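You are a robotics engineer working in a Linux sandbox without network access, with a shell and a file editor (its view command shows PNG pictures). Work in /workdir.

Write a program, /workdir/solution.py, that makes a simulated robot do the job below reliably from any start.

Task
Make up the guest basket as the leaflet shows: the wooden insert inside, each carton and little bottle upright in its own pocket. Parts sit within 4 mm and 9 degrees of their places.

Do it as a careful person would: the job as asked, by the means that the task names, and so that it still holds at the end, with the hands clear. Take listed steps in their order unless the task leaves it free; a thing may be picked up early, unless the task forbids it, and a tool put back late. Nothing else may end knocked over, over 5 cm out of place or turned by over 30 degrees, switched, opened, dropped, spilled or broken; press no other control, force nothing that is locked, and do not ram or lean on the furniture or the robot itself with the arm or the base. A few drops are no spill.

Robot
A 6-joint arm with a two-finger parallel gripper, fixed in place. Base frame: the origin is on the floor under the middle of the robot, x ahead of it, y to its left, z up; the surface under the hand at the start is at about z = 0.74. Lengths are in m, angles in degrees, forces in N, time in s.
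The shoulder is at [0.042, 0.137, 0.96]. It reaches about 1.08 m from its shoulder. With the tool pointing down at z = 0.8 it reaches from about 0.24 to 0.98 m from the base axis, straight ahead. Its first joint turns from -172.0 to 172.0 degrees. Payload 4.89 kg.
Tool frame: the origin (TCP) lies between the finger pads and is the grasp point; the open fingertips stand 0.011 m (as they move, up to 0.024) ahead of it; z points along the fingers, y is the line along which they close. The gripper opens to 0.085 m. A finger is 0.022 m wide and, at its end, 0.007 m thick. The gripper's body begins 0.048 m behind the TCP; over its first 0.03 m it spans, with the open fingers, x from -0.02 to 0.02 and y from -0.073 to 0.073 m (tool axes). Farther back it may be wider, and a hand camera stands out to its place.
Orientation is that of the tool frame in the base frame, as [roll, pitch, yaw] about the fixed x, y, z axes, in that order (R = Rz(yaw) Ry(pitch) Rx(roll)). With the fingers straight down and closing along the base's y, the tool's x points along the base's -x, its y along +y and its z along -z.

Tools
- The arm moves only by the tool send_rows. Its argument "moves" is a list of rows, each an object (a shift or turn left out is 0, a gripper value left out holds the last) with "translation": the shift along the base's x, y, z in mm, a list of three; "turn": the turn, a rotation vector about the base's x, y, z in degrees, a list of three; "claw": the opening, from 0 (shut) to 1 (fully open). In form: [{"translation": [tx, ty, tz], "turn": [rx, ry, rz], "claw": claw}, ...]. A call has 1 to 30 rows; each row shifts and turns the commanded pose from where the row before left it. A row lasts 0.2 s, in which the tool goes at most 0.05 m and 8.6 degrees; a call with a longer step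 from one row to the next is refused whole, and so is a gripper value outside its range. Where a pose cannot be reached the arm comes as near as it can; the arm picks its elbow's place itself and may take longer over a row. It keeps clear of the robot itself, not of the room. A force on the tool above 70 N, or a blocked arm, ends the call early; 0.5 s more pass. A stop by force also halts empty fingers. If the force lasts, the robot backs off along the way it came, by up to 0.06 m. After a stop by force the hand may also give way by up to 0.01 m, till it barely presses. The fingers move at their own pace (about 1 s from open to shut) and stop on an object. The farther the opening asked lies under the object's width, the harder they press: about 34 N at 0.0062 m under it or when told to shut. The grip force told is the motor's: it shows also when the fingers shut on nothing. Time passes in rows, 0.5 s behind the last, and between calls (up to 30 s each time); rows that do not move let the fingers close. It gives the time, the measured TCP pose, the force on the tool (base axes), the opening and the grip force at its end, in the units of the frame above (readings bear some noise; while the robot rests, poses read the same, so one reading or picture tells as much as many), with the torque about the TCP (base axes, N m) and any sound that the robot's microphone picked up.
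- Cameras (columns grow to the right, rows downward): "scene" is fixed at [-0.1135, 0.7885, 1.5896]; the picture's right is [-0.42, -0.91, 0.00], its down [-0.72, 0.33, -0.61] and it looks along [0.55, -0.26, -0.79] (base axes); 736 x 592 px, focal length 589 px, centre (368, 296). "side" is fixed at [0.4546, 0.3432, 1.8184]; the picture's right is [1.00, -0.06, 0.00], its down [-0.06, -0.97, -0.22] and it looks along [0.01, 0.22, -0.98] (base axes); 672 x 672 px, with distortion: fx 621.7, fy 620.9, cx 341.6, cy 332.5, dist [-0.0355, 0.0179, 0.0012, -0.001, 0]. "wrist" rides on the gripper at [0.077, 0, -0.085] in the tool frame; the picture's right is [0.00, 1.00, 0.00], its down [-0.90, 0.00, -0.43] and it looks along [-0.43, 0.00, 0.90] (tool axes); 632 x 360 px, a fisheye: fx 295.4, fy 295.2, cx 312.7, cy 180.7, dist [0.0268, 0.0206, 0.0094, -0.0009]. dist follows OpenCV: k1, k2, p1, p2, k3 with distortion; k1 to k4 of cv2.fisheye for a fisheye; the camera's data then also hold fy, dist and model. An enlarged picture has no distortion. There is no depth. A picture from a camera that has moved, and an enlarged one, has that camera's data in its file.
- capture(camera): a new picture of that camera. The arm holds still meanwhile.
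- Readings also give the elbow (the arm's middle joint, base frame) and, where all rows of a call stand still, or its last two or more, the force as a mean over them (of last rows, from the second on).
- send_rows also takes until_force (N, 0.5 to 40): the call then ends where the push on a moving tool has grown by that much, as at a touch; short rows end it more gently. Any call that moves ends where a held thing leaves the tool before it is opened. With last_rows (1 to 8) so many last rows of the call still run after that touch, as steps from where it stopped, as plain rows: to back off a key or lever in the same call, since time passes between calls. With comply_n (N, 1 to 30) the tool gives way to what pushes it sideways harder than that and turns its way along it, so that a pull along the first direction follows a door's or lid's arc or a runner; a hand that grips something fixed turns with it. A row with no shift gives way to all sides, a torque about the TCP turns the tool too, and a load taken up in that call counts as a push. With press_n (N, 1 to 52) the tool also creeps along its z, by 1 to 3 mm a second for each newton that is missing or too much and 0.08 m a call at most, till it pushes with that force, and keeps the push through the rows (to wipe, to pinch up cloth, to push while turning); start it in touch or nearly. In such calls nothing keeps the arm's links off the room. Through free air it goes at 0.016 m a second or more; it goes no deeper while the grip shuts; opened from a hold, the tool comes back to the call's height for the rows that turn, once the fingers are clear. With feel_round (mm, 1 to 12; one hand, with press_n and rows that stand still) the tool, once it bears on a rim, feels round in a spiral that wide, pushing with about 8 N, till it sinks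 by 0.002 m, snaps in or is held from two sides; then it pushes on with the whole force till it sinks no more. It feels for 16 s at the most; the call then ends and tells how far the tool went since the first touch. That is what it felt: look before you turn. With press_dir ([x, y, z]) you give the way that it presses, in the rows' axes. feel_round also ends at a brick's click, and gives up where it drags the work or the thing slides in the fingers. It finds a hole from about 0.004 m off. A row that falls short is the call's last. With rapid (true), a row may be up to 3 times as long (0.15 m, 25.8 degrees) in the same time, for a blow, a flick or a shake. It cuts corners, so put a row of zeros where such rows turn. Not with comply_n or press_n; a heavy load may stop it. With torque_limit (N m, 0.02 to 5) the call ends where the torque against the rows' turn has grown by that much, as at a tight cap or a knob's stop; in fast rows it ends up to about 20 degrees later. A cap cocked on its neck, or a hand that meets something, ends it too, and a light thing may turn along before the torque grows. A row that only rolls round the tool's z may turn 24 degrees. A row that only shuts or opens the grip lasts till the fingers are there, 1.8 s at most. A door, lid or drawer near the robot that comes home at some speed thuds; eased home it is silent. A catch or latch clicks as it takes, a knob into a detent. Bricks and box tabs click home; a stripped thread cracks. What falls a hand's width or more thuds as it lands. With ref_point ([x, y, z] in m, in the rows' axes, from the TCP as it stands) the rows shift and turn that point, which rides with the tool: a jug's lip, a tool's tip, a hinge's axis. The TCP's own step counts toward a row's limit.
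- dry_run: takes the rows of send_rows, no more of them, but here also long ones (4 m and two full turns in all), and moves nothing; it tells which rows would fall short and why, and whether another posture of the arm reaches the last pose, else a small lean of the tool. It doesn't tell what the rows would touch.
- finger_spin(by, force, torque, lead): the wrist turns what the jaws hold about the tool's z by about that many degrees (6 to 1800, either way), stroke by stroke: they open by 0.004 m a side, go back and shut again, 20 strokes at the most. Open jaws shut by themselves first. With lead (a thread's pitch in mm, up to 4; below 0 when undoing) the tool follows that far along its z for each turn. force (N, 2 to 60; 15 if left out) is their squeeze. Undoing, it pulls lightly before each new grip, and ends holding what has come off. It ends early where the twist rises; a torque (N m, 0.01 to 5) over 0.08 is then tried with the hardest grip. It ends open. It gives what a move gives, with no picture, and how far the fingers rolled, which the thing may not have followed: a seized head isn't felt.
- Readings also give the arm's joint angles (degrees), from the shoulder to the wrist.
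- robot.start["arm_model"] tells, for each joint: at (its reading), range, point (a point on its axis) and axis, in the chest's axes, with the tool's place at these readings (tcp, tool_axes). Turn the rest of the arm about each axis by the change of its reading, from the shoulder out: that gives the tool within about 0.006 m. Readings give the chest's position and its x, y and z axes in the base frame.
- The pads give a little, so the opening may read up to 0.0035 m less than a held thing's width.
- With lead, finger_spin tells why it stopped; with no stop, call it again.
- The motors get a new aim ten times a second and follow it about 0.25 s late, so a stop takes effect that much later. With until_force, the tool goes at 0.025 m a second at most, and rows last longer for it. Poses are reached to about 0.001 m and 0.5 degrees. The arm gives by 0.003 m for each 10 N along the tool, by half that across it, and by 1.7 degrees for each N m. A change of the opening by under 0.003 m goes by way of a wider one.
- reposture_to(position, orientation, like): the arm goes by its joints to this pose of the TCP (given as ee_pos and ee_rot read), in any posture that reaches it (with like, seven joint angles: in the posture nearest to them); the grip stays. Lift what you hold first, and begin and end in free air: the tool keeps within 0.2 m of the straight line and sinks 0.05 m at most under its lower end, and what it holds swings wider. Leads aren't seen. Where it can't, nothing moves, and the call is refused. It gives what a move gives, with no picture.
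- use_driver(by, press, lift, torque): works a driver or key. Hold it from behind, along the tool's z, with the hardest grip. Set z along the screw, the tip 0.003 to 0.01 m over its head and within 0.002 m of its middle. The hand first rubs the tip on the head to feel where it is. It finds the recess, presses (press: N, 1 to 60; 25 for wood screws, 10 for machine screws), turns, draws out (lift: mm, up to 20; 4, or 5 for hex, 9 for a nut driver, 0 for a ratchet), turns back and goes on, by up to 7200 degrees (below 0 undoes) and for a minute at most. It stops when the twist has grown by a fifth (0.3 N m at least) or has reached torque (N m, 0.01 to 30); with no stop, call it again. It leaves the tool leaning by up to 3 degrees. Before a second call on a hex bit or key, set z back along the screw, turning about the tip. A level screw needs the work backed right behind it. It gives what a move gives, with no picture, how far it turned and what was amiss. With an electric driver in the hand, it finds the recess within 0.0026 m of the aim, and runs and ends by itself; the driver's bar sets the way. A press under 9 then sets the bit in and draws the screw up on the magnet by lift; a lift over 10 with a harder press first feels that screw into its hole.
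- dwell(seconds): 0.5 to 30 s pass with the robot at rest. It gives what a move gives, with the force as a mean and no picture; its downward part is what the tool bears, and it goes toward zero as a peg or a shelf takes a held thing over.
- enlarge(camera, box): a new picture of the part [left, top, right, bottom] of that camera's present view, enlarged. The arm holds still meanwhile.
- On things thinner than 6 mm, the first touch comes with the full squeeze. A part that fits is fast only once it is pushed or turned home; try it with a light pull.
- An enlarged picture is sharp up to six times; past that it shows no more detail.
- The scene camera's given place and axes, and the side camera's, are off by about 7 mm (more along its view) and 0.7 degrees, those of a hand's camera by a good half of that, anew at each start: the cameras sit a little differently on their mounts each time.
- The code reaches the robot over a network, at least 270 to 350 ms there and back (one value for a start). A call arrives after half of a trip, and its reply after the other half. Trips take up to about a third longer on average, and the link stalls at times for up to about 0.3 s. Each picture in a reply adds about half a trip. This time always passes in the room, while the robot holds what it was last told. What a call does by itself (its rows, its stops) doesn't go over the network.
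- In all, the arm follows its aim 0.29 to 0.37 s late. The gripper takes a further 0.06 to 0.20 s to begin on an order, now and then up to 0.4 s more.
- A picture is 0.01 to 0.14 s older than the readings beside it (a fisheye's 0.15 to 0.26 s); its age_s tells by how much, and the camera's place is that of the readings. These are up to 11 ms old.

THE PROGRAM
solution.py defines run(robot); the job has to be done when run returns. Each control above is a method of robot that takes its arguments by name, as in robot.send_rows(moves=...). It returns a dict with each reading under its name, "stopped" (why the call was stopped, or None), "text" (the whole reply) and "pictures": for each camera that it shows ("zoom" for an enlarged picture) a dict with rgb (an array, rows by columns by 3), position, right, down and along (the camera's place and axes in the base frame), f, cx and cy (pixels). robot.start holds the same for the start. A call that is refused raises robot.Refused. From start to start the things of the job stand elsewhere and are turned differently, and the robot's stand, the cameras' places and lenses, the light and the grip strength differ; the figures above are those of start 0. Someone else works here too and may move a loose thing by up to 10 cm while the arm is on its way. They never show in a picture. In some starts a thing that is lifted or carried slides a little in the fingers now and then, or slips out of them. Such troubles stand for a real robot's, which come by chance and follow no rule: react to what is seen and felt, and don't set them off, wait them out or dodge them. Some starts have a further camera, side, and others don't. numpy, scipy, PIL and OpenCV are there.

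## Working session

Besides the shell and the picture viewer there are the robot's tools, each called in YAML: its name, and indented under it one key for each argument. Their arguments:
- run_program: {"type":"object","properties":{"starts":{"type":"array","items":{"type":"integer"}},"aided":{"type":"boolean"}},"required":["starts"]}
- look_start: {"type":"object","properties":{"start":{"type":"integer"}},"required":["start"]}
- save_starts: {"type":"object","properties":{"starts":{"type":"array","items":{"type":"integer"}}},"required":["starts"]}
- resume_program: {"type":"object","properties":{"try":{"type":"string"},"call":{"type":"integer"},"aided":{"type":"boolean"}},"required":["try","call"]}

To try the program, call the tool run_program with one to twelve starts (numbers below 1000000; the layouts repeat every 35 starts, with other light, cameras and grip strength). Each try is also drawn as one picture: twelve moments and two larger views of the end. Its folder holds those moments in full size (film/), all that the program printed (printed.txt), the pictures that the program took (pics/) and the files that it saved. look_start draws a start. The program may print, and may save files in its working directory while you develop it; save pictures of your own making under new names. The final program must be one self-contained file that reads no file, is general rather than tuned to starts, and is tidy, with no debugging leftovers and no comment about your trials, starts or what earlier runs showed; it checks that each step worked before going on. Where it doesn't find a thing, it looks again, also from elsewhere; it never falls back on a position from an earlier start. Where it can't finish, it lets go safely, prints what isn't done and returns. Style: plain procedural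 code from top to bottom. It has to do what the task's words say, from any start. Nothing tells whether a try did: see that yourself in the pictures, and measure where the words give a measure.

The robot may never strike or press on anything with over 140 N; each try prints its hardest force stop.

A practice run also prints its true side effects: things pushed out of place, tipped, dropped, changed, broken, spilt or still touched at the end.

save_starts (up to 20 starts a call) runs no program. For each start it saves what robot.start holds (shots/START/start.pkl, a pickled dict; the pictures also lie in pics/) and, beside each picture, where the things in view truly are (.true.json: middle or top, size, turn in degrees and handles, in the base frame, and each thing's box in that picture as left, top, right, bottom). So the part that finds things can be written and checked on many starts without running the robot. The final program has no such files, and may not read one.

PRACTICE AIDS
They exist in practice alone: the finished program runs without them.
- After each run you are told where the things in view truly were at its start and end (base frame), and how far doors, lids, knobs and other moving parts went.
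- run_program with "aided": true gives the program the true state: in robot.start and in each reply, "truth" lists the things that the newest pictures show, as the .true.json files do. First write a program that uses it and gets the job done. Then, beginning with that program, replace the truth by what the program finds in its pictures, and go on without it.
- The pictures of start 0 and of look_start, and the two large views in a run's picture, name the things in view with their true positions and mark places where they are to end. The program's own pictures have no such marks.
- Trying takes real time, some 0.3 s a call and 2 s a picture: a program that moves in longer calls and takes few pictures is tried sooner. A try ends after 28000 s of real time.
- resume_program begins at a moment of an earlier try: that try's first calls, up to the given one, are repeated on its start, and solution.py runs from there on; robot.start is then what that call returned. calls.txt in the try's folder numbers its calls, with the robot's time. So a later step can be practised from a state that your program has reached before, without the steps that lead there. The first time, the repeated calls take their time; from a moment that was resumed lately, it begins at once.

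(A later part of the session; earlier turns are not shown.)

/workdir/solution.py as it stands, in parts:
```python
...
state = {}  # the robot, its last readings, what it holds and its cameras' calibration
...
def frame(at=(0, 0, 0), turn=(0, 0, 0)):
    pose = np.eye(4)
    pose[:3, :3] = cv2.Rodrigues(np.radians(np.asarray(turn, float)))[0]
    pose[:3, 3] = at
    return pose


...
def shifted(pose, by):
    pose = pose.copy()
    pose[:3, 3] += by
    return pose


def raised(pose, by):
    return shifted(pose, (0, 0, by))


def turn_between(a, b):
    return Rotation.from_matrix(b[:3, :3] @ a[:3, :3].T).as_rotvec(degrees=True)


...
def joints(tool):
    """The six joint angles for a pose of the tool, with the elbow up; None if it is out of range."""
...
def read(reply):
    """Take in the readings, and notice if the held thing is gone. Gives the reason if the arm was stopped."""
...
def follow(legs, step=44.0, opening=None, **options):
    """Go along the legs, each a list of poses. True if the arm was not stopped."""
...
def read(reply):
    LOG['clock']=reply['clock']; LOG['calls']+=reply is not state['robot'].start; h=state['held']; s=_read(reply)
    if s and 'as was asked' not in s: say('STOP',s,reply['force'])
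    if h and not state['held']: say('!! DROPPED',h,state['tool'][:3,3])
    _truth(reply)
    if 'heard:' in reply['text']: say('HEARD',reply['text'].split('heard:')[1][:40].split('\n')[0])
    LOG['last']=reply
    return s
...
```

View /workdir/tmp/b.jpg

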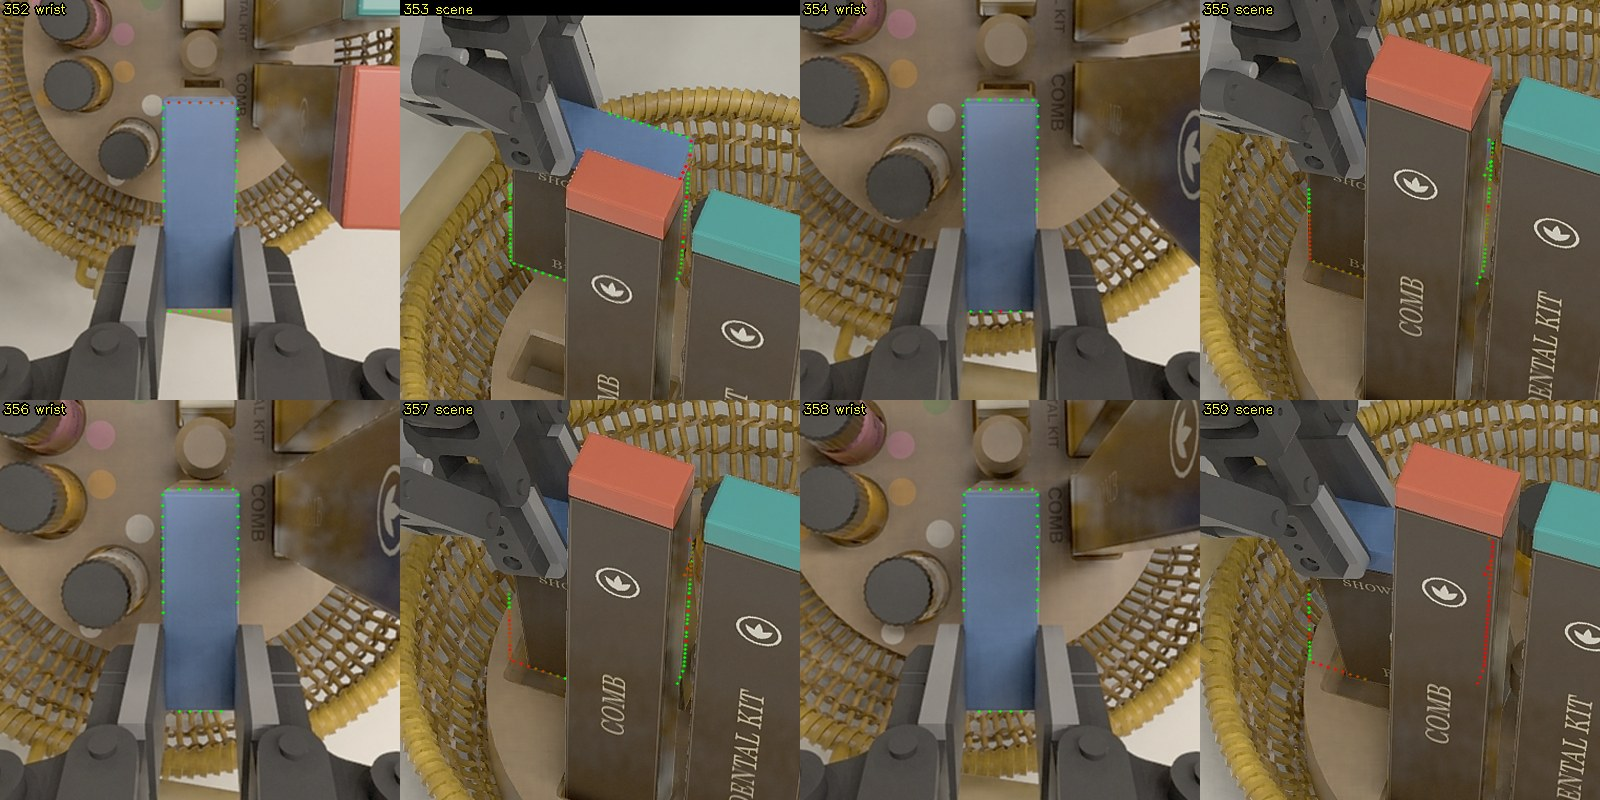

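View /workdir/tmp/a.jpg

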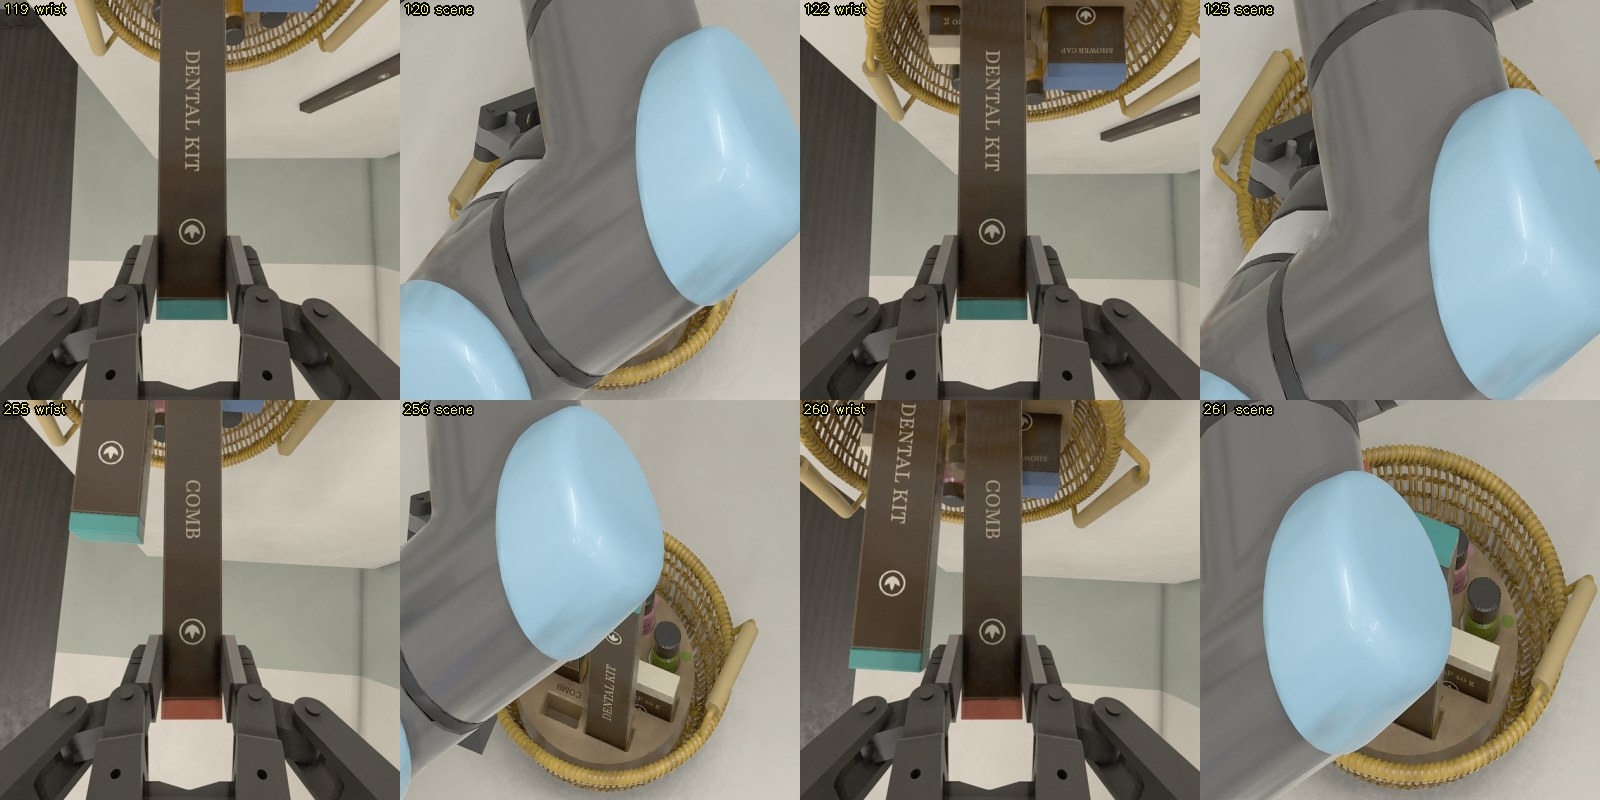

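```bash
cd /workdir && cat src/{a_model,b_motion}.py > solution.py && cat >> solution.py <<'E'

np.set_printoptions(precision=2, suppress=True, linewidth=220)
def run(robot):
    state.update(robot=robot, held=None, opening=85); read(robot.start)
    f=open('log.txt','w')
    def rep(tag,T,C):
        print(tag,'err',(state['tool']-T)[:3,3],turn_between(T,state['tool']),'| vs cmd',(state['tool']-C)[:3,3],turn_between(C,state['tool']),'J',joints(state['tool'])-joints(C),file=f)
    C=state['tool'].copy()
    def go(T,**o):
        nonlocal C
        a=state['tool']; d=(T-a)[:3,3]; r=turn_between(a,T)
        follow([[T]],**o); C=shifted(C,d); C[:3,:3]=frame(turn=r)[:3,:3]@C[:3,:3]
    T0=raised(state['tool'],-40)
    for k,T in enumerate([T0,shifted(T0,(-60,50,20))@frame(turn=(0,30,40))]):
        go(T); rep('arrive',T,C)
        for i in range(4): go(T,step=20); rep(' settle',T,C)
        U=raised(T,-60); go(U,step=5,until_force=4); rep('feel60',U,C)
        for i in range(3): go(U,step=20); rep(' settle',U,C)
        for dz in (3,7,12,30):
            V=raised(U,-dz); a=state['tool']; go(shifted(a,(0,0,V[2,3]-a[2,3])),step=3,until_force=4); rep('  down%d'%dz,V,C)
        read(robot.dwell(seconds=2)); rep('  dwell',V,C)
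E
```

```text
(no output)
```

run_program:
  starts: [0,15]
  aided: true

```text
start 0: the program ran to its end; ended at 52 s after 28 calls; force stops 0; side effects: none; picture: runs/015_start0/film.png
truly, at the start (base frame, m): guest basket middle [0.331, 0.509, 0.784], turned 42.0 degrees; wooden insert middle [0.551, 0.697, 0.773], turned 168.0 degrees; guest soap carton middle [0.795, 0.534, 0.766], turned -25.0 degrees; shower cap carton middle [0.801, 0.309, 0.776], turned 144.0 degrees; dental kit carton middle [0.566, 0.417, 0.748], turned 28.0 degrees; comb carton middle [0.671, 0.501, 0.748], turned 16.0 degrees; guest shampoo miniature middle [0.312, 0.728, 0.767], turned 72.0 degrees; guest conditioner miniature middle [0.38, 0.761, 0.767], turned 102.0 degrees; guest bath gel miniature middle [0.177, 0.841, 0.767], turned -32.0 degrees; guest lotion miniature middle [0.218, 0.881, 0.767], turned -39.0 degrees
truly, at the end (base frame, m): guest basket middle [0.331, 0.509, 0.784], turned 42.0 degrees; wooden insert middle [0.551, 0.697, 0.773], turned 168.0 degrees; guest soap carton middle [0.795, 0.534, 0.766], turned -25.0 degrees; shower cap carton middle [0.801, 0.309, 0.776], turned 144.0 degrees; dental kit carton middle [0.566, 0.417, 0.748], turned 28.0 degrees; comb carton middle [0.671, 0.501, 0.748], turned 16.0 degrees; guest shampoo miniature middle [0.312, 0.728, 0.767], turned 72.0 degrees; guest conditioner miniature middle [0.38, 0.761, 0.767], turned 102.0 degrees; guest bath gel miniature middle [0.177, 0.841, 0.767], turned -32.0 degrees; guest lotion miniature middle [0.218, 0.881, 0.767], turned -39.0 degrees

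start 15: the program ran to its end; ended at 50 s after 28 calls; force stops 0; side effects: none; picture: runs/015_start15/film.png
truly, at the start (base frame, m): guest basket middle [0.552, 0.544, 0.784], turned 46.0 degrees; wooden insert middle [0.399, 0.764, 0.773], turned -33.0 degrees; guest soap carton middle [0.752, 0.569, 0.766], turned -29.0 degrees; shower cap carton middle [0.805, 0.404, 0.776], turned 50.0 degrees; dental kit carton middle [0.656, 0.251, 0.748], turned 73.0 degrees; comb carton middle [0.737, 0.361, 0.748], turned 48.0 degrees; guest shampoo miniature middle [0.317, 0.56, 0.767], turned 9.0 degrees; guest conditioner miniature middle [0.187, 0.797, 0.767], turned 64.0 degrees; guest bath gel miniature middle [0.346, 0.618, 0.767], turned -126.0 degrees; guest lotion miniature middle [0.199, 0.651, 0.767], turned 165.0 degrees
truly, at the end (base frame, m): guest basket middle [0.552, 0.544, 0.784], turned 46.0 degrees; wooden insert middle [0.399, 0.764, 0.773], turned -33.0 degrees; guest soap carton middle [0.752, 0.569, 0.766], turned -29.0 degrees; shower cap carton middle [0.805, 0.404, 0.776], turned 50.0 degrees; dental kit carton middle [0.656, 0.251, 0.748], turned 73.0 degrees; comb carton middle [0.737, 0.361, 0.748], turned 48.0 degrees; guest shampoo miniature middle [0.317, 0.56, 0.767], turned 9.0 degrees; guest conditioner miniature middle [0.187, 0.797, 0.767], turned 64.0 degrees; guest bath gel miniature middle [0.346, 0.618, 0.767], turned -126.0 degrees; guest lotion miniature middle [0.199, 0.651, 0.767], turned 165.0 degrees
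```

```bash
cd /workdir && cat runs/015_start0/log.txt; echo; head -15 runs/015_start15/log.txt
```

```text
arrive err [-0.3 -0.8 -0.4] [0. 0. 0.] | vs cmd [-0.3 -0.8 -0.4] [0. 0. 0.] J [-0.08 -0.06  0.13  0.07  0.   -0.08]
 settle err [ 0.2  1.  -0.6] [0. 0. 0.] | vs cmd [-0.1  0.2 -1. ] [0. 0. 0.] J [0.02 0.04 0.1  0.15 0.   0.02]
 settle err [-0.4  0.   0.5] [0. 0. 0.] | vs cmd [-0.5  0.2 -0.5] [0. 0. 0.] J [ 0.03 -0.03  0.11  0.08  0.    0.03]
 settle err [ 0.5 -0.5  0.5] [0. 0. 0.] | vs cmd [ 0.  -0.3 -0. ] [0. 0. 0.] J [-0.03 -0.01  0.02  0.    0.   -0.03]
 settle err [ 0.7 -0.3 -0.6] [0. 0. 0.] | vs cmd [ 0.7 -0.6 -0.6] [0. 0. 0.] J [-0.07  0.09 -0.01  0.07  0.   -0.07]
feel60 err [-0.3  0.9 -0.3] [0. 0. 0.] | vs cmd [ 0.4  0.3 -0.9] [0. 0. 0.] J [ 0.03  0.12 -0.01  0.11  0.    0.03]
 settle err [-0.8 -0.3  0.8] [0. 0. 0.] | vs cmd [-0.4 -0.  -0.1] [0. 0. 0.] J [ 0.01 -0.04  0.07  0.03  0.    0.01]
 settle err [ 0.6  0.4 -0.3] [0. 0. 0.] | vs cmd [ 0.2  0.4 -0.4] [0. 0. 0.] J [ 0.04  0.07 -0.02  0.05  0.    0.04]
 settle err [ 0.1 -0.6  0.9] [0. 0. 0.] | vs cmd [ 0.3 -0.2  0.5] [0. 0. 0.] J [-0.02 -0.01 -0.07 -0.08  0.   -0.02]
  down3 err [ 0.3 -0.8 -0.8] [0. 0. 0.] | vs cmd [ 0.5 -0.4 -0.3] [0. 0. 0.] J [-0.05  0.06 -0.03  0.03  0.   -0.05]
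  down7 err [ 0.3 -0.6 -0.8] [0. 0. 0.] | vs cmd [ 0.5 -0.2 -1.1] [0. 0. 0.] J [-0.03  0.13  0.02  0.15  0.   -0.03]
  down12 err [ 0.4 -0.9 -0.1] [0. 0. 0.] | vs cmd [ 0.6 -0.5 -1.2] [0. 0. 0.] J [-0.06  0.13  0.03  0.16  0.   -0.06]
  down30 err [-0.8 -0.9  1. ] [0. 0. 0.] | vs cmd [-0.6 -0.5 -0.2] [0. 0. 0.] J [-0.04 -0.07  0.14  0.06  0.   -0.04]
  dwell err [-0.7 -0.9  1.1] [0. 0. 0.] | vs cmd [-0.5 -0.5 -0.1] [0. 0. 0.] J [-0.05 -0.07  0.11  0.04  0.   -0.05]
arrive err [ 1.3 -0.5  0.7] [ 0.04 -0.13  0.27] | vs cmd [ 0.8 -1.   0.6] [ 0.04 -0.13  0.27] J [-0.07  0.01 -0.12 -0.06  0.13 -0.32]
 settle err [-0.9  0.3 -0.3] [ 0.04 -0.13 -0.23] | vs cmd [-0.1 -0.7  0.3] [ 0.08 -0.25  0.05] J [-0.07 -0.2   0.22  0.24  0.01 -0.13]
 settle err [ 0.3 -0.1 -0.3] [ 0.04 -0.13 -0.23] | vs cmd [ 0.2 -0.8 -0. ] [ 0.12 -0.38 -0.18] J [-0.14 -0.28  0.38  0.49 -0.09  0.01]
 settle err [-0.2  0.6  0.6] [-0.14  0.46  0.25] | vs cmd [ 0.  -0.2  0.6] [-0.01  0.08  0.07] J [-0.01  0.03 -0.14 -0.2   0.04 -0.07]
 settle err [0.2 0.5 0.3] [ 0.11 -0.19 -0.27] | vs cmd [0.2 0.3 0.9] [ 0.09 -0.11 -0.2 ] J [-0.04 -0.1   0.02  0.06 -0.14  0.12]
feel60 err [-0.4 -0.4 -0.6] [ 0.11 -0.19  0.23] | vs cmd [-0.2 -0.1  0.3] [ 0.2  -0.29  0.02] J [-0.06 -0.23  0.28  0.33 -0.11 -0.15]
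 settle err [ 0.6 -0.9 -0.3] [-0.14  0.46 -0.25] | vs cmd [ 0.4 -1.  -0. ] [ 0.06  0.16 -0.23] J [-0.17  0.05 -0.05 -0.15 -0.1   0.02]
 settle err [-0.2  0.7 -0.2] [-0.29  0.05  0.26] | vs cmd [ 0.2 -0.3 -0.2] [-0.22  0.21  0.03] J [ 0.04  0.17 -0.22 -0.27  0.17  0.1 ]
 settle err [0.9 0.5 0.6] [ 0.11 -0.19  0.23] | vs cmd [1.1 0.2 0.4] [-0.12  0.02  0.26] J [ 0.09  0.2  -0.36 -0.22  0.18 -0.1 ]
  down3 err [-0.4 -0.1 -0.4] [ 0.11 -0.19  0.23] | vs cmd [-0.2 -0.4 -0. ] [-0.12  0.02  0.26] J [ 0.05  0.03 -0.07 -0.11  0.19 -0.14]
  down7 err [ 0.1  0.7 -0.2] [ 0.11 -0.19  0.23] | vs cmd [ 0.3  0.4 -0.2] [-0.12  0.02  0.26] J [ 0.12  0.14 -0.18 -0.1   0.16 -0.08]
  down12 err [-0.8  1.4 -0.7] [ 0.17 -0.11  0.23] | vs cmd [-0.6  1.1 -0.9] [-0.05  0.1   0.26] J [ 0.17  0.13 -0.04 -0.03  0.07 -0.07]
  down30 err [0.  0.8 1.6] [ 0.11 -0.19  0.23] | vs cmd [0.2 0.5 0.7] [-0.12  0.02  0.26] J [ 0.13  0.07 -0.24 -0.22  0.16 -0.07]
  dwell err [-0.1  0.8  1.7] [ 0.11 -0.19  0.23] | vs cmd [0.1 0.5 0.8] [-0.12  0.02  0.26] J [ 0.13  0.06 -0.23 -0.23  0.16 -0.07]

arrive err [ 0.4 -0.2  0.8] [0. 0. 0.] | vs cmd [ 0.4 -0.2  0.8] [0. 0. 0.] J [-0.04 -0.01 -0.11 -0.12  0.   -0.04]
 settle err [ 0.4 -0.1 -0.5] [0. 0. 0.] | vs cmd [ 0.8 -0.3  0.3] [0. 0. 0.] J [-0.07  0.04 -0.09 -0.05  0.   -0.07]
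 settle err [-0.5 -0.1 -0.3] [0. 0. 0.] | vs cmd [ 0.3 -0.4  0. ] [0. 0. 0.] J [-0.05 -0.01  0.01  0.    0.   -0.05]
 settle err [-0.5 -0.1 -0.4] [0. 0. 0.] | vs cmd [-0.2 -0.5 -0.4] [0. 0. 0.] J [-0.04 -0.05  0.12  0.07  0.   -0.04]
 settle err [-0.5 -0.1 -0.4] [0. 0. 0.] | vs cmd [-0.7 -0.6 -0.8] [0. 0. 0.] J [-0.02 -0.1   0.23  0.13  0.   -0.02]
feel60 err [-0.2  0.1  1.1] [0. 0. 0.] | vs cmd [-0.9 -0.5  0.3] [0. 0. 0.] J [ 0.   -0.15  0.13 -0.02  0.    0.  ]
 settle err [-0.3  0.3  0.3] [0. 0. 0.] | vs cmd [-1.2 -0.2  0.6] [0. 0. 0.] J [ 0.05 -0.16  0.1  -0.06  0.    0.05]
 settle err [-0.3  0.2 -0.9] [0. 0. 0.] | vs cmd [-1.5  0.  -0.3] [0. 0. 0.] J [ 0.08 -0.12  0.2   0.07  0.    0.08]
 settle err [0.4 0.2 0.2] [0. 0. 0.] | vs cmd [-1.1  0.2 -0.1] [0. 0. 0.] J [ 0.08 -0.08  0.11  0.03  0.    0.08]
  down3 err [0.6 0.1 0. ] [0. 0. 0.] | vs cmd [-0.9  0.1 -0.1] [0. 0. 0.] J [ 0.06 -0.07  0.1   0.03  0.    0.06]
  down7 err [ 0.6 -0.1  0.8] [0. 0. 0.] | vs cmd [-0.9 -0.1  0.7] [0. 0. 0.] J [ 0.04 -0.13  0.05 -0.08  0.    0.04]
  down12 err [ 0.6 -0.8 -0.3] [0. 0. 0.] | vs cmd [-0.9 -0.8  0.4] [0. 0. 0.] J [-0.02 -0.18  0.15 -0.03  0.   -0.02]
  down30 err [ 1.3  0.  -0.1] [0. 0. 0.] | vs cmd [-0.2  0.   0.3] [0. 0. 0.] J [ 0.01 -0.04 -0.   -0.04  0.    0.01]
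  dwell err [1.3 0.  0. ] [0. 0. 0.] | vs cmd [-0.2  0.   0.4] [0. 0. 0.] J [ 0.01 -0.04 -0.01 -0.06  0.    0.01]
arrive err [-0.5  1.8  0.5] [ 0.05  0.14 -0.23] | vs cmd [-0.7  1.8  0.9] [ 0.05  0.14 -0.23] J [ 0.12  0.06 -0.15 -0.08 -0.23  0.32]
```

```bash
cd /workdir && ls -la . src dev tmp 2>/dev/null | head -100 && cat build.sh && wc -l src/*
```

```text
.:
total 64
drwxr-xr-x 10 agent agent  4096 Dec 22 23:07 .
drwxr-xr-x 22 root  root   4096 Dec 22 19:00 ..
-rwxr-xr-x  1 agent agent   380 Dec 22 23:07 build.sh
drwxr-xr-x  2 agent agent  4096 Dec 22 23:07 dev
drwxr-xr-x  4 agent agent  4096 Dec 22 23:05 old
drwxr-xr-x  2 agent agent  4096 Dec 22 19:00 pics
drwxr-xr-x 34 agent agent  4096 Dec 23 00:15 runs
drwxr-xr-x 37 agent agent  4096 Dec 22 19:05 shots
-rw-r--r--  1 agent agent 18996 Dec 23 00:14 solution.py
drwxr-xr-x  2 agent agent  4096 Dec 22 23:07 src
drwxr-xr-x  3 agent agent  4096 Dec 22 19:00 start0
drwxr-xr-x  2 agent agent  4096 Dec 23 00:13 tmp

dev:
total 40
drwxr-xr-x  2 agent agent 4096 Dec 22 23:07 .
drwxr-xr-x 10 agent agent 4096 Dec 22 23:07 ..
-rw-r--r--  1 agent agent 4534 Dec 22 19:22 base.py
-rw-r--r--  1 agent agent 3417 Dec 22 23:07 data.py
-rw-r--r--  1 agent agent 4226 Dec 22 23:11 overlay.py
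-rw-r--r--  1 agent agent 1418 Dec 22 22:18 scene_log.py
-rw-r--r--  1 agent agent 4082 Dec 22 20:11 stub.py
-rw-r--r--  1 agent agent 1864 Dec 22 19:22 t1.py

src:
total 92
drwxr-xr-x  2 agent agent  4096 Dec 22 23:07 .
drwxr-xr-x 10 agent agent  4096 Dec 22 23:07 ..
-rw-r--r--  1 agent agent 12019 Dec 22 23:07 a_model.py
-rw-r--r--  1 agent agent  5832 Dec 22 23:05 b_motion.py
-rw-r--r--  1 agent agent  6976 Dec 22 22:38 c2_looks.py
-rw-r--r--  1 agent agent  5507 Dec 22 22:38 c3_fit.py
-rw-r--r--  1 agent agent 14706 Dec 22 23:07 c4_find.py
-rw-r--r--  1 agent agent  5671 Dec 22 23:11 c_camera.py
-rw-r--r--  1 agent agent 10687 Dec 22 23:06 d_plan.py
-rw-r--r--  1 agent agent 11522 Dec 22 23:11 f_task.py

tmp:
total 6104
drwxr-xr-x  2 agent agent   4096 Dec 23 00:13 .
drwxr-xr-x 10 agent agent   4096 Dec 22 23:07 ..
-rw-r--r--  1 agent agent 181547 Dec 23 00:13 a.jpg
-rw-r--r--  1 agent agent    571 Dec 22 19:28 aim.py
-rw-r--r--  1 agent agent  72920 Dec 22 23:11 all.py
-rw-r--r--  1 agent agent 255336 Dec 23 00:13 b.jpg
-rw-r--r--  1 agent agent    926 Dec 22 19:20 ba.py
-rw-r--r--  1 agent agent   2327 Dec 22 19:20 ba2.py
-rw-r--r--  1 agent agent   3002 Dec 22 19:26 ba3.py
-rw-r--r--  1 agent agent    320 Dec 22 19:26 cal0.npy
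-rw-r--r--  1 agent agent   1038 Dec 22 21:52 cal1.py
-rw-r--r--  1 agent agent   1787 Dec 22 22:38 cal2.py
-rw-r--r--  1 agent agent   1725 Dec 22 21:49 col0.py
-rw-r--r--  1 agent agent   1680 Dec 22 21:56 col1.py
-rw-r--r--  1 agent agent 194113 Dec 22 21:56 cols.pkl
-rw-r--r--  1 agent agent   5325 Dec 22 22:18 f_old.py
-rw-r--r--  1 agent agent   1278 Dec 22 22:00 find1.py
-rw-r--r--  1 agent agent    862 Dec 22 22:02 find2.py
-rw-r--r--  1 agent agent   1013 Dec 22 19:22 grip.py
-rw-r--r--  1 agent agent  47586 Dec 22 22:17 h1.pkl
-rw-r--r--  1 agent agent  55872 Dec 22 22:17 h2.pkl
-rw-r--r--  1 agent agent   1214 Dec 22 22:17 hand1.py
-rw-r--r--  1 agent agent    740 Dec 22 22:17 hand2.py
-rw-r--r--  1 agent agent   1768 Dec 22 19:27 m1.py
-rw-r--r--  1 agent agent   7405 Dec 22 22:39 m2.pkl
-rw-r--r--  1 agent agent   1058 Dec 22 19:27 m2.py
-rw-r--r--  1 agent agent    643 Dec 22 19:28 m3.py
-rw-r--r--  1 agent agent 586121 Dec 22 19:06 m_scene_0.jpg
-rw-r--r--  1 agent agent 587006 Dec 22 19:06 m_scene_1.jpg
-rw-r--r--  1 agent agent 536707 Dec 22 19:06 m_scene_2.jpg
-rw-r--r--  1 agent agent 473338 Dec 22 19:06 m_side_0.jpg
-rw-r--r--  1 agent agent 501865 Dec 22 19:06 m_side_1.jpg
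-rw-r--r--  1 agent agent 466829 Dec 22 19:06 m_side_2.jpg
-rw-r--r--  1 agent agent 391739 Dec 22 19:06 m_wrist_0.jpg
-rw-r--r--  1 agent agent 384682 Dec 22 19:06 m_wrist_1.jpg
-rw-r--r--  1 agent agent 376130 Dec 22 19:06 m_wrist_2.jpg
-rw-r--r--  1 agent agent    794 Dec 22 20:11 masktest.py
-rw-r--r--  1 agent agent    705 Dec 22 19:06 mont.py
-rw-r--r--  1 agent agent   2548 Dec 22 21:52 mounts.pkl
-rw-r--r--  1 agent agent   1203 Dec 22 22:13 mouth.py
-rw-r--r--  1 agent agent    734 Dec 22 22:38 o1.txt
-rw-r--r--  1 agent agent   1699 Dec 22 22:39 o2.txt
-rw-r--r--  1 agent agent   1845 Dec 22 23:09 p1.txt
-rw-r--r--  1 agent agent   1857 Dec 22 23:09 p2.txt
-rw-r--r--  1 agent agent   1953 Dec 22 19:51 plantest.py
-rw-r--r--  1 agent agent   2354 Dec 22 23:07 plantest2.py
-rw-r--r--  1 agent agent    772 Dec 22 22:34 route1.py
-rw-r--r--  1 agent agent    819 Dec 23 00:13 show.py
-rw-r--r--  1 agent agent   2327 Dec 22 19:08 stat.py
-rw-r--r--  1 agent agent    593 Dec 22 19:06 survey.py
-rw-r--r--  1 agent agent  48121 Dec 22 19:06 survey.txt
-rw-r--r--  1 agent agent 484362 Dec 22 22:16 t1.pkl
-rw-r--r--  1 agent agent 394243 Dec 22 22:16 t2.pkl
-rw-r--r--  1 agent agent    567 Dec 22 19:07 tile.py
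-rw-r--r--  1 agent agent   1473 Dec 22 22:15 track1.py
-rw-r--r--  1 agent agent    822 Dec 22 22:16 track2.py
-rw-r--r--  1 agent agent   1572 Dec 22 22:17 track3.py
-rw-r--r--  1 agent agent    618 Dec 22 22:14 wb.py
-rw-r--r--  1 agent agent    567 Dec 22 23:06 wb2.py
#!/bin/bash
# build.sh dev|final
cd /workdir
cat src/{a_model,b_motion,c_camera,c2_looks,c3_fit,c4_find,d_plan,f_task}.py > tmp/all.py
if [ "$1" = dev ]; then cat tmp/all.py dev/overlay.py > solution.py; else grep -v '^ *note(' tmp/all.py > solution.py; fi
python3 -m pyflakes solution.py 2>/dev/null; python3 -c "import ast;ast.parse(open('solution.py').read())"; wc solution.py
  302 src/a_model.py
  130 src/b_motion.py
  135 src/c2_looks.py
  101 src/c3_fit.py
  277 src/c4_find.py
  120 src/c_camera.py
  207 src/d_plan.py
  278 src/f_task.py
 1550 total
```

```bash
cd /workdir && cat src/a_model.py src/b_motion.py
```

```text
"""Make up the guest basket: the insert, then the bottles, the small cartons and the long cartons.

Lengths are in mm and angles in degrees. A pose is a 4 x 4 matrix in the base frame. Each thing has
its origin in the middle of its foot, z up along it and x along its width.
"""
from functools import lru_cache
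from itertools import permutations, product

import cv2
import numpy as np
from scipy.spatial.transform import Rotation

TABLE = 740.0
CARRY = TABLE + 102.0  # nothing that stands on the table reaches this high, the leaflet aside

BOTTLES = {"shampoo": "green", "conditioner": "pink", "bath gel": "orange", "lotion": "white"}
CARTONS = {"soap": ("cream", 53.7, 17.8, 51.8), "shower cap": ("blue", 53.7, 17.8, 71.8),
           "dental kit": ("teal", 35.7, 16.8, 191.7), "comb": ("red", 30.7, 15.8, 191.7)}
POCKETS = {"shampoo": (-47, -24), "conditioner": (-16, -48), "bath gel": (16, -48), "lotion": (47, -24),
           "soap": (-41, 12), "shower cap": (41, 12), "dental kit": (-22.5, 48), "comb": (20.5, 48)}
STEPS = [["insert"], ["shampoo", "conditioner", "bath gel", "lotion"], ["soap", "shower cap"],
         ["dental kit", "comb"]]
THINGS = ["basket", "insert", *list(CARTONS)[::-1], *BOTTLES]  # the easiest to find come first
BAND = 9.7  # height of a carton's coloured end
INSERT_TOP, POCKET_FLOOR, BASKET_FLOOR = 26.0, 4.0, 5.0
LEAFLET_SLOPE = 60.0
UP = np.array([0, 0, 1.0])

world = {}  # the pose of each thing whose place is known
lost = {}  # where each missing thing was last
state = {}  # the robot, its last readings, what it holds and its cameras' calibration


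# ---------------------------------------------------------------- poses

def frame(at=(0, 0, 0), turn=(0, 0, 0)):
    pose = np.eye(4)
    pose[:3, :3] = cv2.Rodrigues(np.radians(np.asarray(turn, float)))[0]
    pose[:3, 3] = at
    return pose


def inverse(pose):
    back = np.eye(4)
    back[:3, :3] = pose[:3, :3].T
    back[:3, 3] = -pose[:3, :3].T @ pose[:3, 3]
    return back


def moved(pose, points):
    return np.asarray(points, float) @ pose[:3, :3].T + pose[:3, 3]


def shifted(pose, by):
    pose = pose.copy()
    pose[:3, 3] += by
    return pose


def raised(pose, by):
    return shifted(pose, (0, 0, by))


def turn_between(a, b):
    return Rotation.from_matrix(b[:3, :3] @ a[:3, :3].T).as_rotvec(degrees=True)


def between(a, b, part):
    pose = frame(turn=turn_between(a, b) * part) @ a
    pose[:3, 3] = a[:3, 3] + (b[:3, 3] - a[:3, 3]) * part
    return pose


def size(vector):
    return float(np.linalg.norm(vector))


def unit(vectors):
    return vectors / (np.linalg.norm(vectors, axis=-1, keepdims=True) + 1e-12)


def wrapped(angle, period=360.0):
    return (angle + period / 2) % period - period / 2


def heading(vector):
    return float(np.degrees(np.arctan2(vector[1], vector[0])))


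def lean(a, b=np.eye(4)):
    """The angle between the z axes of two poses."""
    return float(np.degrees(np.arccos(np.clip(a[:3, 2] @ b[:3, 2], -1, 1))))


# ---------------------------------------------------------------- the arm

AXIS = np.array([60.0, 0.0, 960.0])
UPPER_ARM, FOREARM, OFFSET, WRIST, HAND = 425.0, 392.0, 134.0, 100.0, 242.0
LOWEST = np.array([-165, -90, 13, -60, 15, -170])
HIGHEST = np.array([165, 108, 150, 265, 165, 170])
DOWN = frame(turn=(0, 180, 0))


def joints(tool):
    """The six joint angles for a pose of the tool, with the elbow up; None if it is out of range."""
    z = tool[:3, 2]
    wrist = tool[:3, 3] - HAND * z - AXIS
    span = np.hypot(wrist[0], wrist[1])
    if span < 2 * OFFSET:
        return None
    swing = np.arctan2(wrist[1], wrist[0]) - np.arcsin(OFFSET / span)
    out = np.array([np.cos(swing), np.sin(swing), 0])
    pitch = np.arctan2(-z @ out, -z[2])
    a, b = wrist @ out - WRIST * np.cos(pitch), wrist[2] + WRIST * np.sin(pitch)
    cosine = (a * a + b * b - UPPER_ARM ** 2 - FOREARM ** 2) / (2 * UPPER_ARM * FOREARM)
    if abs(cosine) > 1:
        return None
    elbow = np.arccos(cosine)
    shoulder = np.arctan2(a, b) - np.arctan2(FOREARM * np.sin(elbow), UPPER_ARM + FOREARM * cosine)
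    back = np.array([0, 0, np.sin(pitch)]) - out * np.cos(pitch)
    roll = np.arctan2(-back @ tool[:3, 1], back @ tool[:3, 0])
    side = np.arccos(np.clip(z[1] * out[0] - z[0] * out[1], -1, 1))
    return np.degrees([swing, shoulder, elbow, shoulder + elbow - pitch, side, roll])


def reachable(tool, slack=0.0):
    angles = joints(tool)
    return angles is not None and (angles > LOWEST - slack).all() and (angles < HIGHEST + slack).all()


def arm_frames(angles):
    """The poses of the elbow, the two wrist housings and the tool."""
    elbow = frame(AXIS, (0, 0, angles[0])) @ frame(turn=(0, angles[1], 0)) @ frame((0, 0, UPPER_ARM))
    first = elbow @ frame(turn=(0, angles[2], 0)) @ frame((0, 0, FOREARM), (0, -angles[3], 0))
    second = first @ frame((0, OFFSET, 0), (90 - angles[4], 0, 0))
    return elbow, first, second, second @ frame((WRIST, 0, -HAND)) @ DOWN @ frame(turn=(0, 0, angles[5]))


# ---------------------------------------------------------------- shapes

def is_long(name):
    return name in CARTONS and CARTONS[name][3] > 100


def block(x, y, z, kind="box"):
    ends = np.array([x, y, z], float)
    return kind, frame(ends.mean(axis=1)), np.abs(ends[:, 1] - ends[:, 0]) / 2


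def rod(radius, z, y=0.0):
    return block((-radius, radius), (y - radius, y + radius), z, "rod")


@lru_cache(None)
def solids(name):
    """The room that a thing takes up."""
    if name in BOTTLES:
        return [rod(12.1, (0, 55))]
    if name in CARTONS:
        _, width, depth, height = CARTONS[name]
        return [block((-width / 2, width / 2), (-depth / 2, depth / 2), (0, height))]
    if name == "insert":
        return [rod(79, (0, INSERT_TOP)), rod(9.5, (INSERT_TOP, 66), 12)]
    if name == "basket":
        handles = [("rod", frame((107.2 * s, 4.5 * s, 82), (0, 0, -8.2)) @ frame(turn=(90, 0, 0)), np.array([7, 7, 36.9]))
                   for s in (-1, 1)]
        return [("bowl", frame(), np.array([[0, 0], [86, 0], [96, 25], [104.5, 58]]))] + handles
    board = frame(turn=(LEAFLET_SLOPE, 0, 0)) @ frame((0, 152, -2))
    stand = [block((-210, 210), (y, 193), (0, y * 1.7)) for y in (40, 80, 120)]
    return [("box", board, np.array([210.0, 152, 3]))] + stand


@lru_cache(None)
def obstacles(name):
    """A thing's solids; the basket's handles count with their posts and the room between those."""
    if name != "basket":
        return solids(name)
    handles = [("box", frame((107 * s, 4.5 * s, 71), (0, 0, -8)), np.array([8.0, 45, 18])) for s in (-1, 1)]
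    return solids(name)[:1] + handles


def fingertip(opening):
    """How far the fingertips stand ahead of the TCP."""
    return float(np.sqrt(57.0 ** 2 - (opening / 2 - 5.5) ** 2) - 32.5)


def hand_solids(opening, tip):
    """The fingers first, then the rest of the hand, in the tool frame."""
    half = opening / 2
    parts = []
    for x, y, z in [((-11, 11), (half, half + 7), (tip - 38, tip)),
                    ((-7.5, 7.5), (half + 7, half + 13.5), (tip - 42, tip - 6)),
                    ((-16, 16), (half, half + 33), (tip - 58, tip - 41)),
                    ((-18, 18), (min(half, 10), half / 2 + 52), (-65, tip - 58)),
                    ((-15, 15), (30, half / 5 + 66), (-97, -65))]:
        parts += [block(x, y, z), block(x, (-y[0], -y[1]), z)]
    return parts + [block((-20, 20), (-40, 40), (-105, -48)), rod(39, (-215, -100)),
                    block((-56, -30), (-17, 17), (-124, -81)), block((38, 70), (-10, 10), (-128, -100)),
                    ("box", frame((83, 0, -97), (0, -25.5, 0)), np.array([13.0, 14, 13]))]


def distance(solid, points):
    """How far points lie outside a solid, given in the solid's thing's frame."""
    kind, pose, half = solid
    local = (points - pose[:3, 3]) @ pose[:3, :3]
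    if kind == "bowl":
        section = np.stack([np.hypot(local[:, 0], local[:, 1]), local[:, 2]], axis=1)
        gaps = []
        for a, b in zip(half, half[1:]):
            along = np.clip((section - a) @ (b - a) / ((b - a) @ (b - a)), 0, 1)
            gaps.append(np.linalg.norm(section - a - along[:, None] * (b - a), axis=1))
        return np.min(gaps, axis=0) - BASKET_FLOOR
    over = np.abs(local) - half
    if kind == "rod":
        over = np.stack([np.hypot(local[:, 0], local[:, 1]) - half[0], over[:, 2]], axis=1)
    return np.linalg.norm(np.maximum(over, 0), axis=1) + np.minimum(over.max(axis=1), 0)


def depth_outside(name, pose, points):
    local = moved(inverse(pose), points)
    return np.min([distance(solid, local) for solid in solids(name)], axis=0)


def skin(solid, spacing):
    """Points on the surface of a box or rod, with their normals."""
    kind, pose, half = solid
    grids = [np.linspace(-h, h, int(2 * h / spacing) + 2) for h in half]
    points, normals = [], []
    for axis in range(3) if kind == "box" else [2]:
        for sign in (-1, 1):
            face = np.stack(np.meshgrid(*[[sign * half[axis]] if k == axis else grids[k] for k in range(3)]), -1)
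            face = face.reshape(-1, 3)
            if kind == "rod":
                face = face[np.hypot(face[:, 0], face[:, 1]) < half[0]]
            points.append(face)
            normals.append(np.tile(np.eye(3)[axis] * sign, (len(face), 1)))
    if kind == "rod":
        ring = circle(int(2 * np.pi * half[0] / spacing) + 4)
        points += [ring * half[0] + (0, 0, z) for z in grids[2]]
        normals += [ring] * len(grids[2])
    return moved(pose, np.vstack(points)), np.vstack(normals) @ pose[:3, :3].T


def circle(count):
    angles = (np.arange(count) + 0.5) * 2 * np.pi / count
    return np.stack([np.cos(angles), np.sin(angles), 0 * angles], axis=1)


@lru_cache(None)
def hull(name):
    return np.vstack([skin(solid, 9 if name == "insert" else 6)[0] for solid in solids(name)])


@lru_cache(None)
def hand_hull(opening, width):
    """Points on the hand as it closes from the opening to the width, each with a margin of its own."""
    points, margins = [], []
    for index, solid in enumerate(hand_solids(opening, fingertip(width))):
        points.append(skin(solid, 5 if index < 4 else 13)[0])
        margins.append(np.full(len(points[-1]), 0.0 if index < 4 else 2.0 if index < 6 else 5.0))
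    return np.vstack(points), np.concatenate(margins)


def middle(name, pose):
    kind, centre, half = solids(name)[0]
    return moved(pose, centre[:3, 3])


@lru_cache(None)
def extent(name):
    """The radius of a ball round a thing's middle that holds it."""
    kind, centre, half = solids(name)[0]
    return {"basket": 150.0, "insert": 82.0, "leaflet": 290.0}.get(name, size(half[1:] if kind == "rod" else half))


def gap_to(name, pose, points, margins=0.0):
    """The least distance of points, less their margins, to a thing; 20 if it is more."""
    away = points - middle(name, pose)
    near = np.einsum("ij,ij->i", away, away) < (extent(name) + 20 + margins) ** 2
    if not near.any():
        return 20.0
    local = moved(inverse(pose), points[near])
    margins = np.broadcast_to(margins, len(points))[near]
    return min([20.0] + [float((distance(solid, local) - margins).min()) for solid in obstacles(name)])


def gap(points, margins=0.0, skip=()):
    return min([20.0] + [gap_to(name, pose, points, margins) for name, pose in world.items() if name not in skip])


def arm_points(tool):
    """Points along the middle of the arm."""
    elbow, first, second, _ = arm_frames(joints(tool))
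    return np.vstack([moved(first, [(0, y, 0) for y in (-25, 25, 75)]),
                      moved(second, [(x, 0, 0) for x in (-25, 25, 60)] + [(WRIST, 0, z) for z in (-25, 25)]),
                      np.linspace(first[:3, 3], elbow[:3, 3], 8)[1:]])


def robot_points(tool, opening, width):
    """Points on the hand and the arm, with their margins."""
    (points, margins), links = hand_hull(round(opening), round(width)), arm_points(tool)
    return np.vstack([moved(tool, points), links]), np.concatenate([margins, np.full(len(links), 60.0)])


# ---------------------------------------------------------------- moving

def read(reply):
    """Take in the readings, and notice if the held thing is gone. Gives the reason if the arm was stopped."""
    state["tool"] = frame(np.array(reply["ee_pos"]) * 1000,
                          Rotation.from_euler("xyz", reply["ee_rot"], degrees=True).as_rotvec(degrees=True))
    state["opening"] = reply["opening"] * 1000
    if state["held"] and (state["opening"] < 8 or "left the tool" in (reply["stopped"] or "")):
        lost[state["held"]] = middle(state["held"], state["tool"] @ state["grip"])
        state["held"] = None
    return reply["stopped"]


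def send(rows, **options):
    try:
        return read(state["robot"].send_rows(moves=rows, **options))
    except state["robot"].Refused as refusal:
        return str(refusal) or "refused"


def paced(leg, step):
    """Poses along a leg, one for each row, easing in and out."""
    efforts = [max(size(b[:3, 3] - a[:3, 3]) / step, size(turn_between(a, b)) / min(7.5, step / 2))
               for a, b in zip(leg, leg[1:])]
    marks = np.concatenate([[0], np.cumsum(efforts)]) + np.arange(len(leg)) * 1e-9
    count = 1
    while True:
        speeds = np.minimum(1, 0.4 * np.minimum(np.arange(count) + 1, count - np.arange(count)))
        if speeds.sum() >= marks[-1]:
            break
        count += 1
    spots = np.interp(np.cumsum(speeds) / speeds.sum() * marks[-1], marks, np.arange(len(leg)))
    return [between(leg[min(int(s), len(leg) - 2)], leg[min(int(s), len(leg) - 2) + 1],
                    s - min(int(s), len(leg) - 2)) for s in spots]


def follow(legs, step=44.0, opening=None, **options):
    """Go along the legs, each a list of poses. True if the arm was not stopped."""
    poses = [state["tool"]]
    for leg in legs:
        poses += paced([poses[-1]] + list(leg), step)
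    rows = [{"translation": (b[:3, 3] - a[:3, 3]).tolist(), "turn": turn_between(a, b).tolist()}
            for a, b in zip(poses, poses[1:])]
    if opening is not None:
        rows[0]["claw"] = min(1.0, opening / 85)
    if not options:
        rows.append({"translation": [0, 0, 0]})
    return not any(send(rows[first:first + 30], **options) for first in range(0, len(rows), 30))


def settle(target, point=(0, 0, 0)):
    """Bring the tool to a nearby pose, till a point that rides with it is closely in place."""
    for _ in range(4):
        off = size(moved(state["tool"], point) - moved(target, point))
        if off < 0.45 and size(turn_between(state["tool"], target)) < 0.4 or not follow([[target]], step=20):
            break


def feel(target, force, step=5.0):
    """Go straight to a pose, stopping at a touch. True if nothing was touched."""
    return follow([[target]], step=step, until_force=force)


def set_fingers(opening):
    send([{"claw": min(1.0, opening / 85)}])


def moving_points(tool):
    """Points on the robot and on what it holds."""
    points, margins = robot_points(tool, state["opening"], state["opening"])
    if not state["held"]:
        return points, margins
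    load = moved(tool @ state["grip"], hull(state["held"]))
    return np.vstack([points, load]), np.concatenate([margins, np.zeros(len(load))])


def underside(tool):
    points, margins = moving_points(tool)
    return float((points[:, 2] - margins).min())


def crossing(corners, ends):
    """The poses from corner to corner, each a set of joint angles, at carrying height; None if they aren't clear.

    The ends come with the room that there is at each, since the way can't be much roomier next to them.
    """
    steps = np.vstack([corners[0]] + [np.linspace(a, b, int(np.abs((b - a) / (1.6, 2, 2, 4, 4, 5)).max()) + 2)[1:]
                                      for a, b in zip(corners, corners[1:])])
    way = [arm_frames(angles)[3] for angles in steps]
    for index in sorted(range(len(way)), key=lambda index: index % 5):
        if not reachable(way[index], slack=4):
            return None
        pose = way[index] = raised(way[index], max(0, CARRY - underside(way[index])))
        needed = min([10] + [room - 0.5 + size((pose - end)[:2, 3]) / 6 + size(turn_between(pose, end)) / 4
                             for end, room in ends])
        if not reachable(pose, slack=4) or gap(*moving_points(pose)) < needed:
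            return None
    return way


def route(target):
    """Up, across and down to a pose, as directly as is clear; None if no such way is found."""
    ends, lifts = [], []
    for end in (state["tool"], target):
        if joints(end) is None:
            return None
        rises = {max(0, CARRY + lift - underside(end)) for lift in (0, 30, 65, 115, 170, 230, 300)}
        lifts.append([joints(raised(end, rise)) for rise in rises if reachable(raised(end, rise), slack=4)])
        ends.append((end, gap(*moving_points(end))))
    direct, random = list(product(*lifts)), np.random.default_rng(0)
    bent = [(a, (a + b) / 2 + random.normal(size=6) * (15, 15, 15, 20, 20, 40), b) for a, b in (direct * 200)[:200]]
    first, last = joints(state["tool"]), joints(target)
    for ways in (direct, bent):
        for corners in sorted(ways, key=lambda way: np.linalg.norm(np.diff([first, *way, last], axis=0), axis=1).sum()):
            way = crossing(corners, ends)
            if way:
                return [way[:1], way[1:], [target]]
    return None


def travel(target, opening=None):
    """Go to a pose over everything on the table. True if the tool got there."""
    legs = route(target)
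    if legs is None:
        return False
    ends = [state["tool"]] + [leg[-1] for leg in legs]
    legs = [leg for leg, a, b in zip(legs, ends, ends[1:]) if len(leg) > 1 or size(b[:3, 3] - a[:3, 3]) > 0.5]
    return follow(legs, 36 if state["held"] else 44, opening) and size((state["tool"] - target)[:3, 3]) < 10
```

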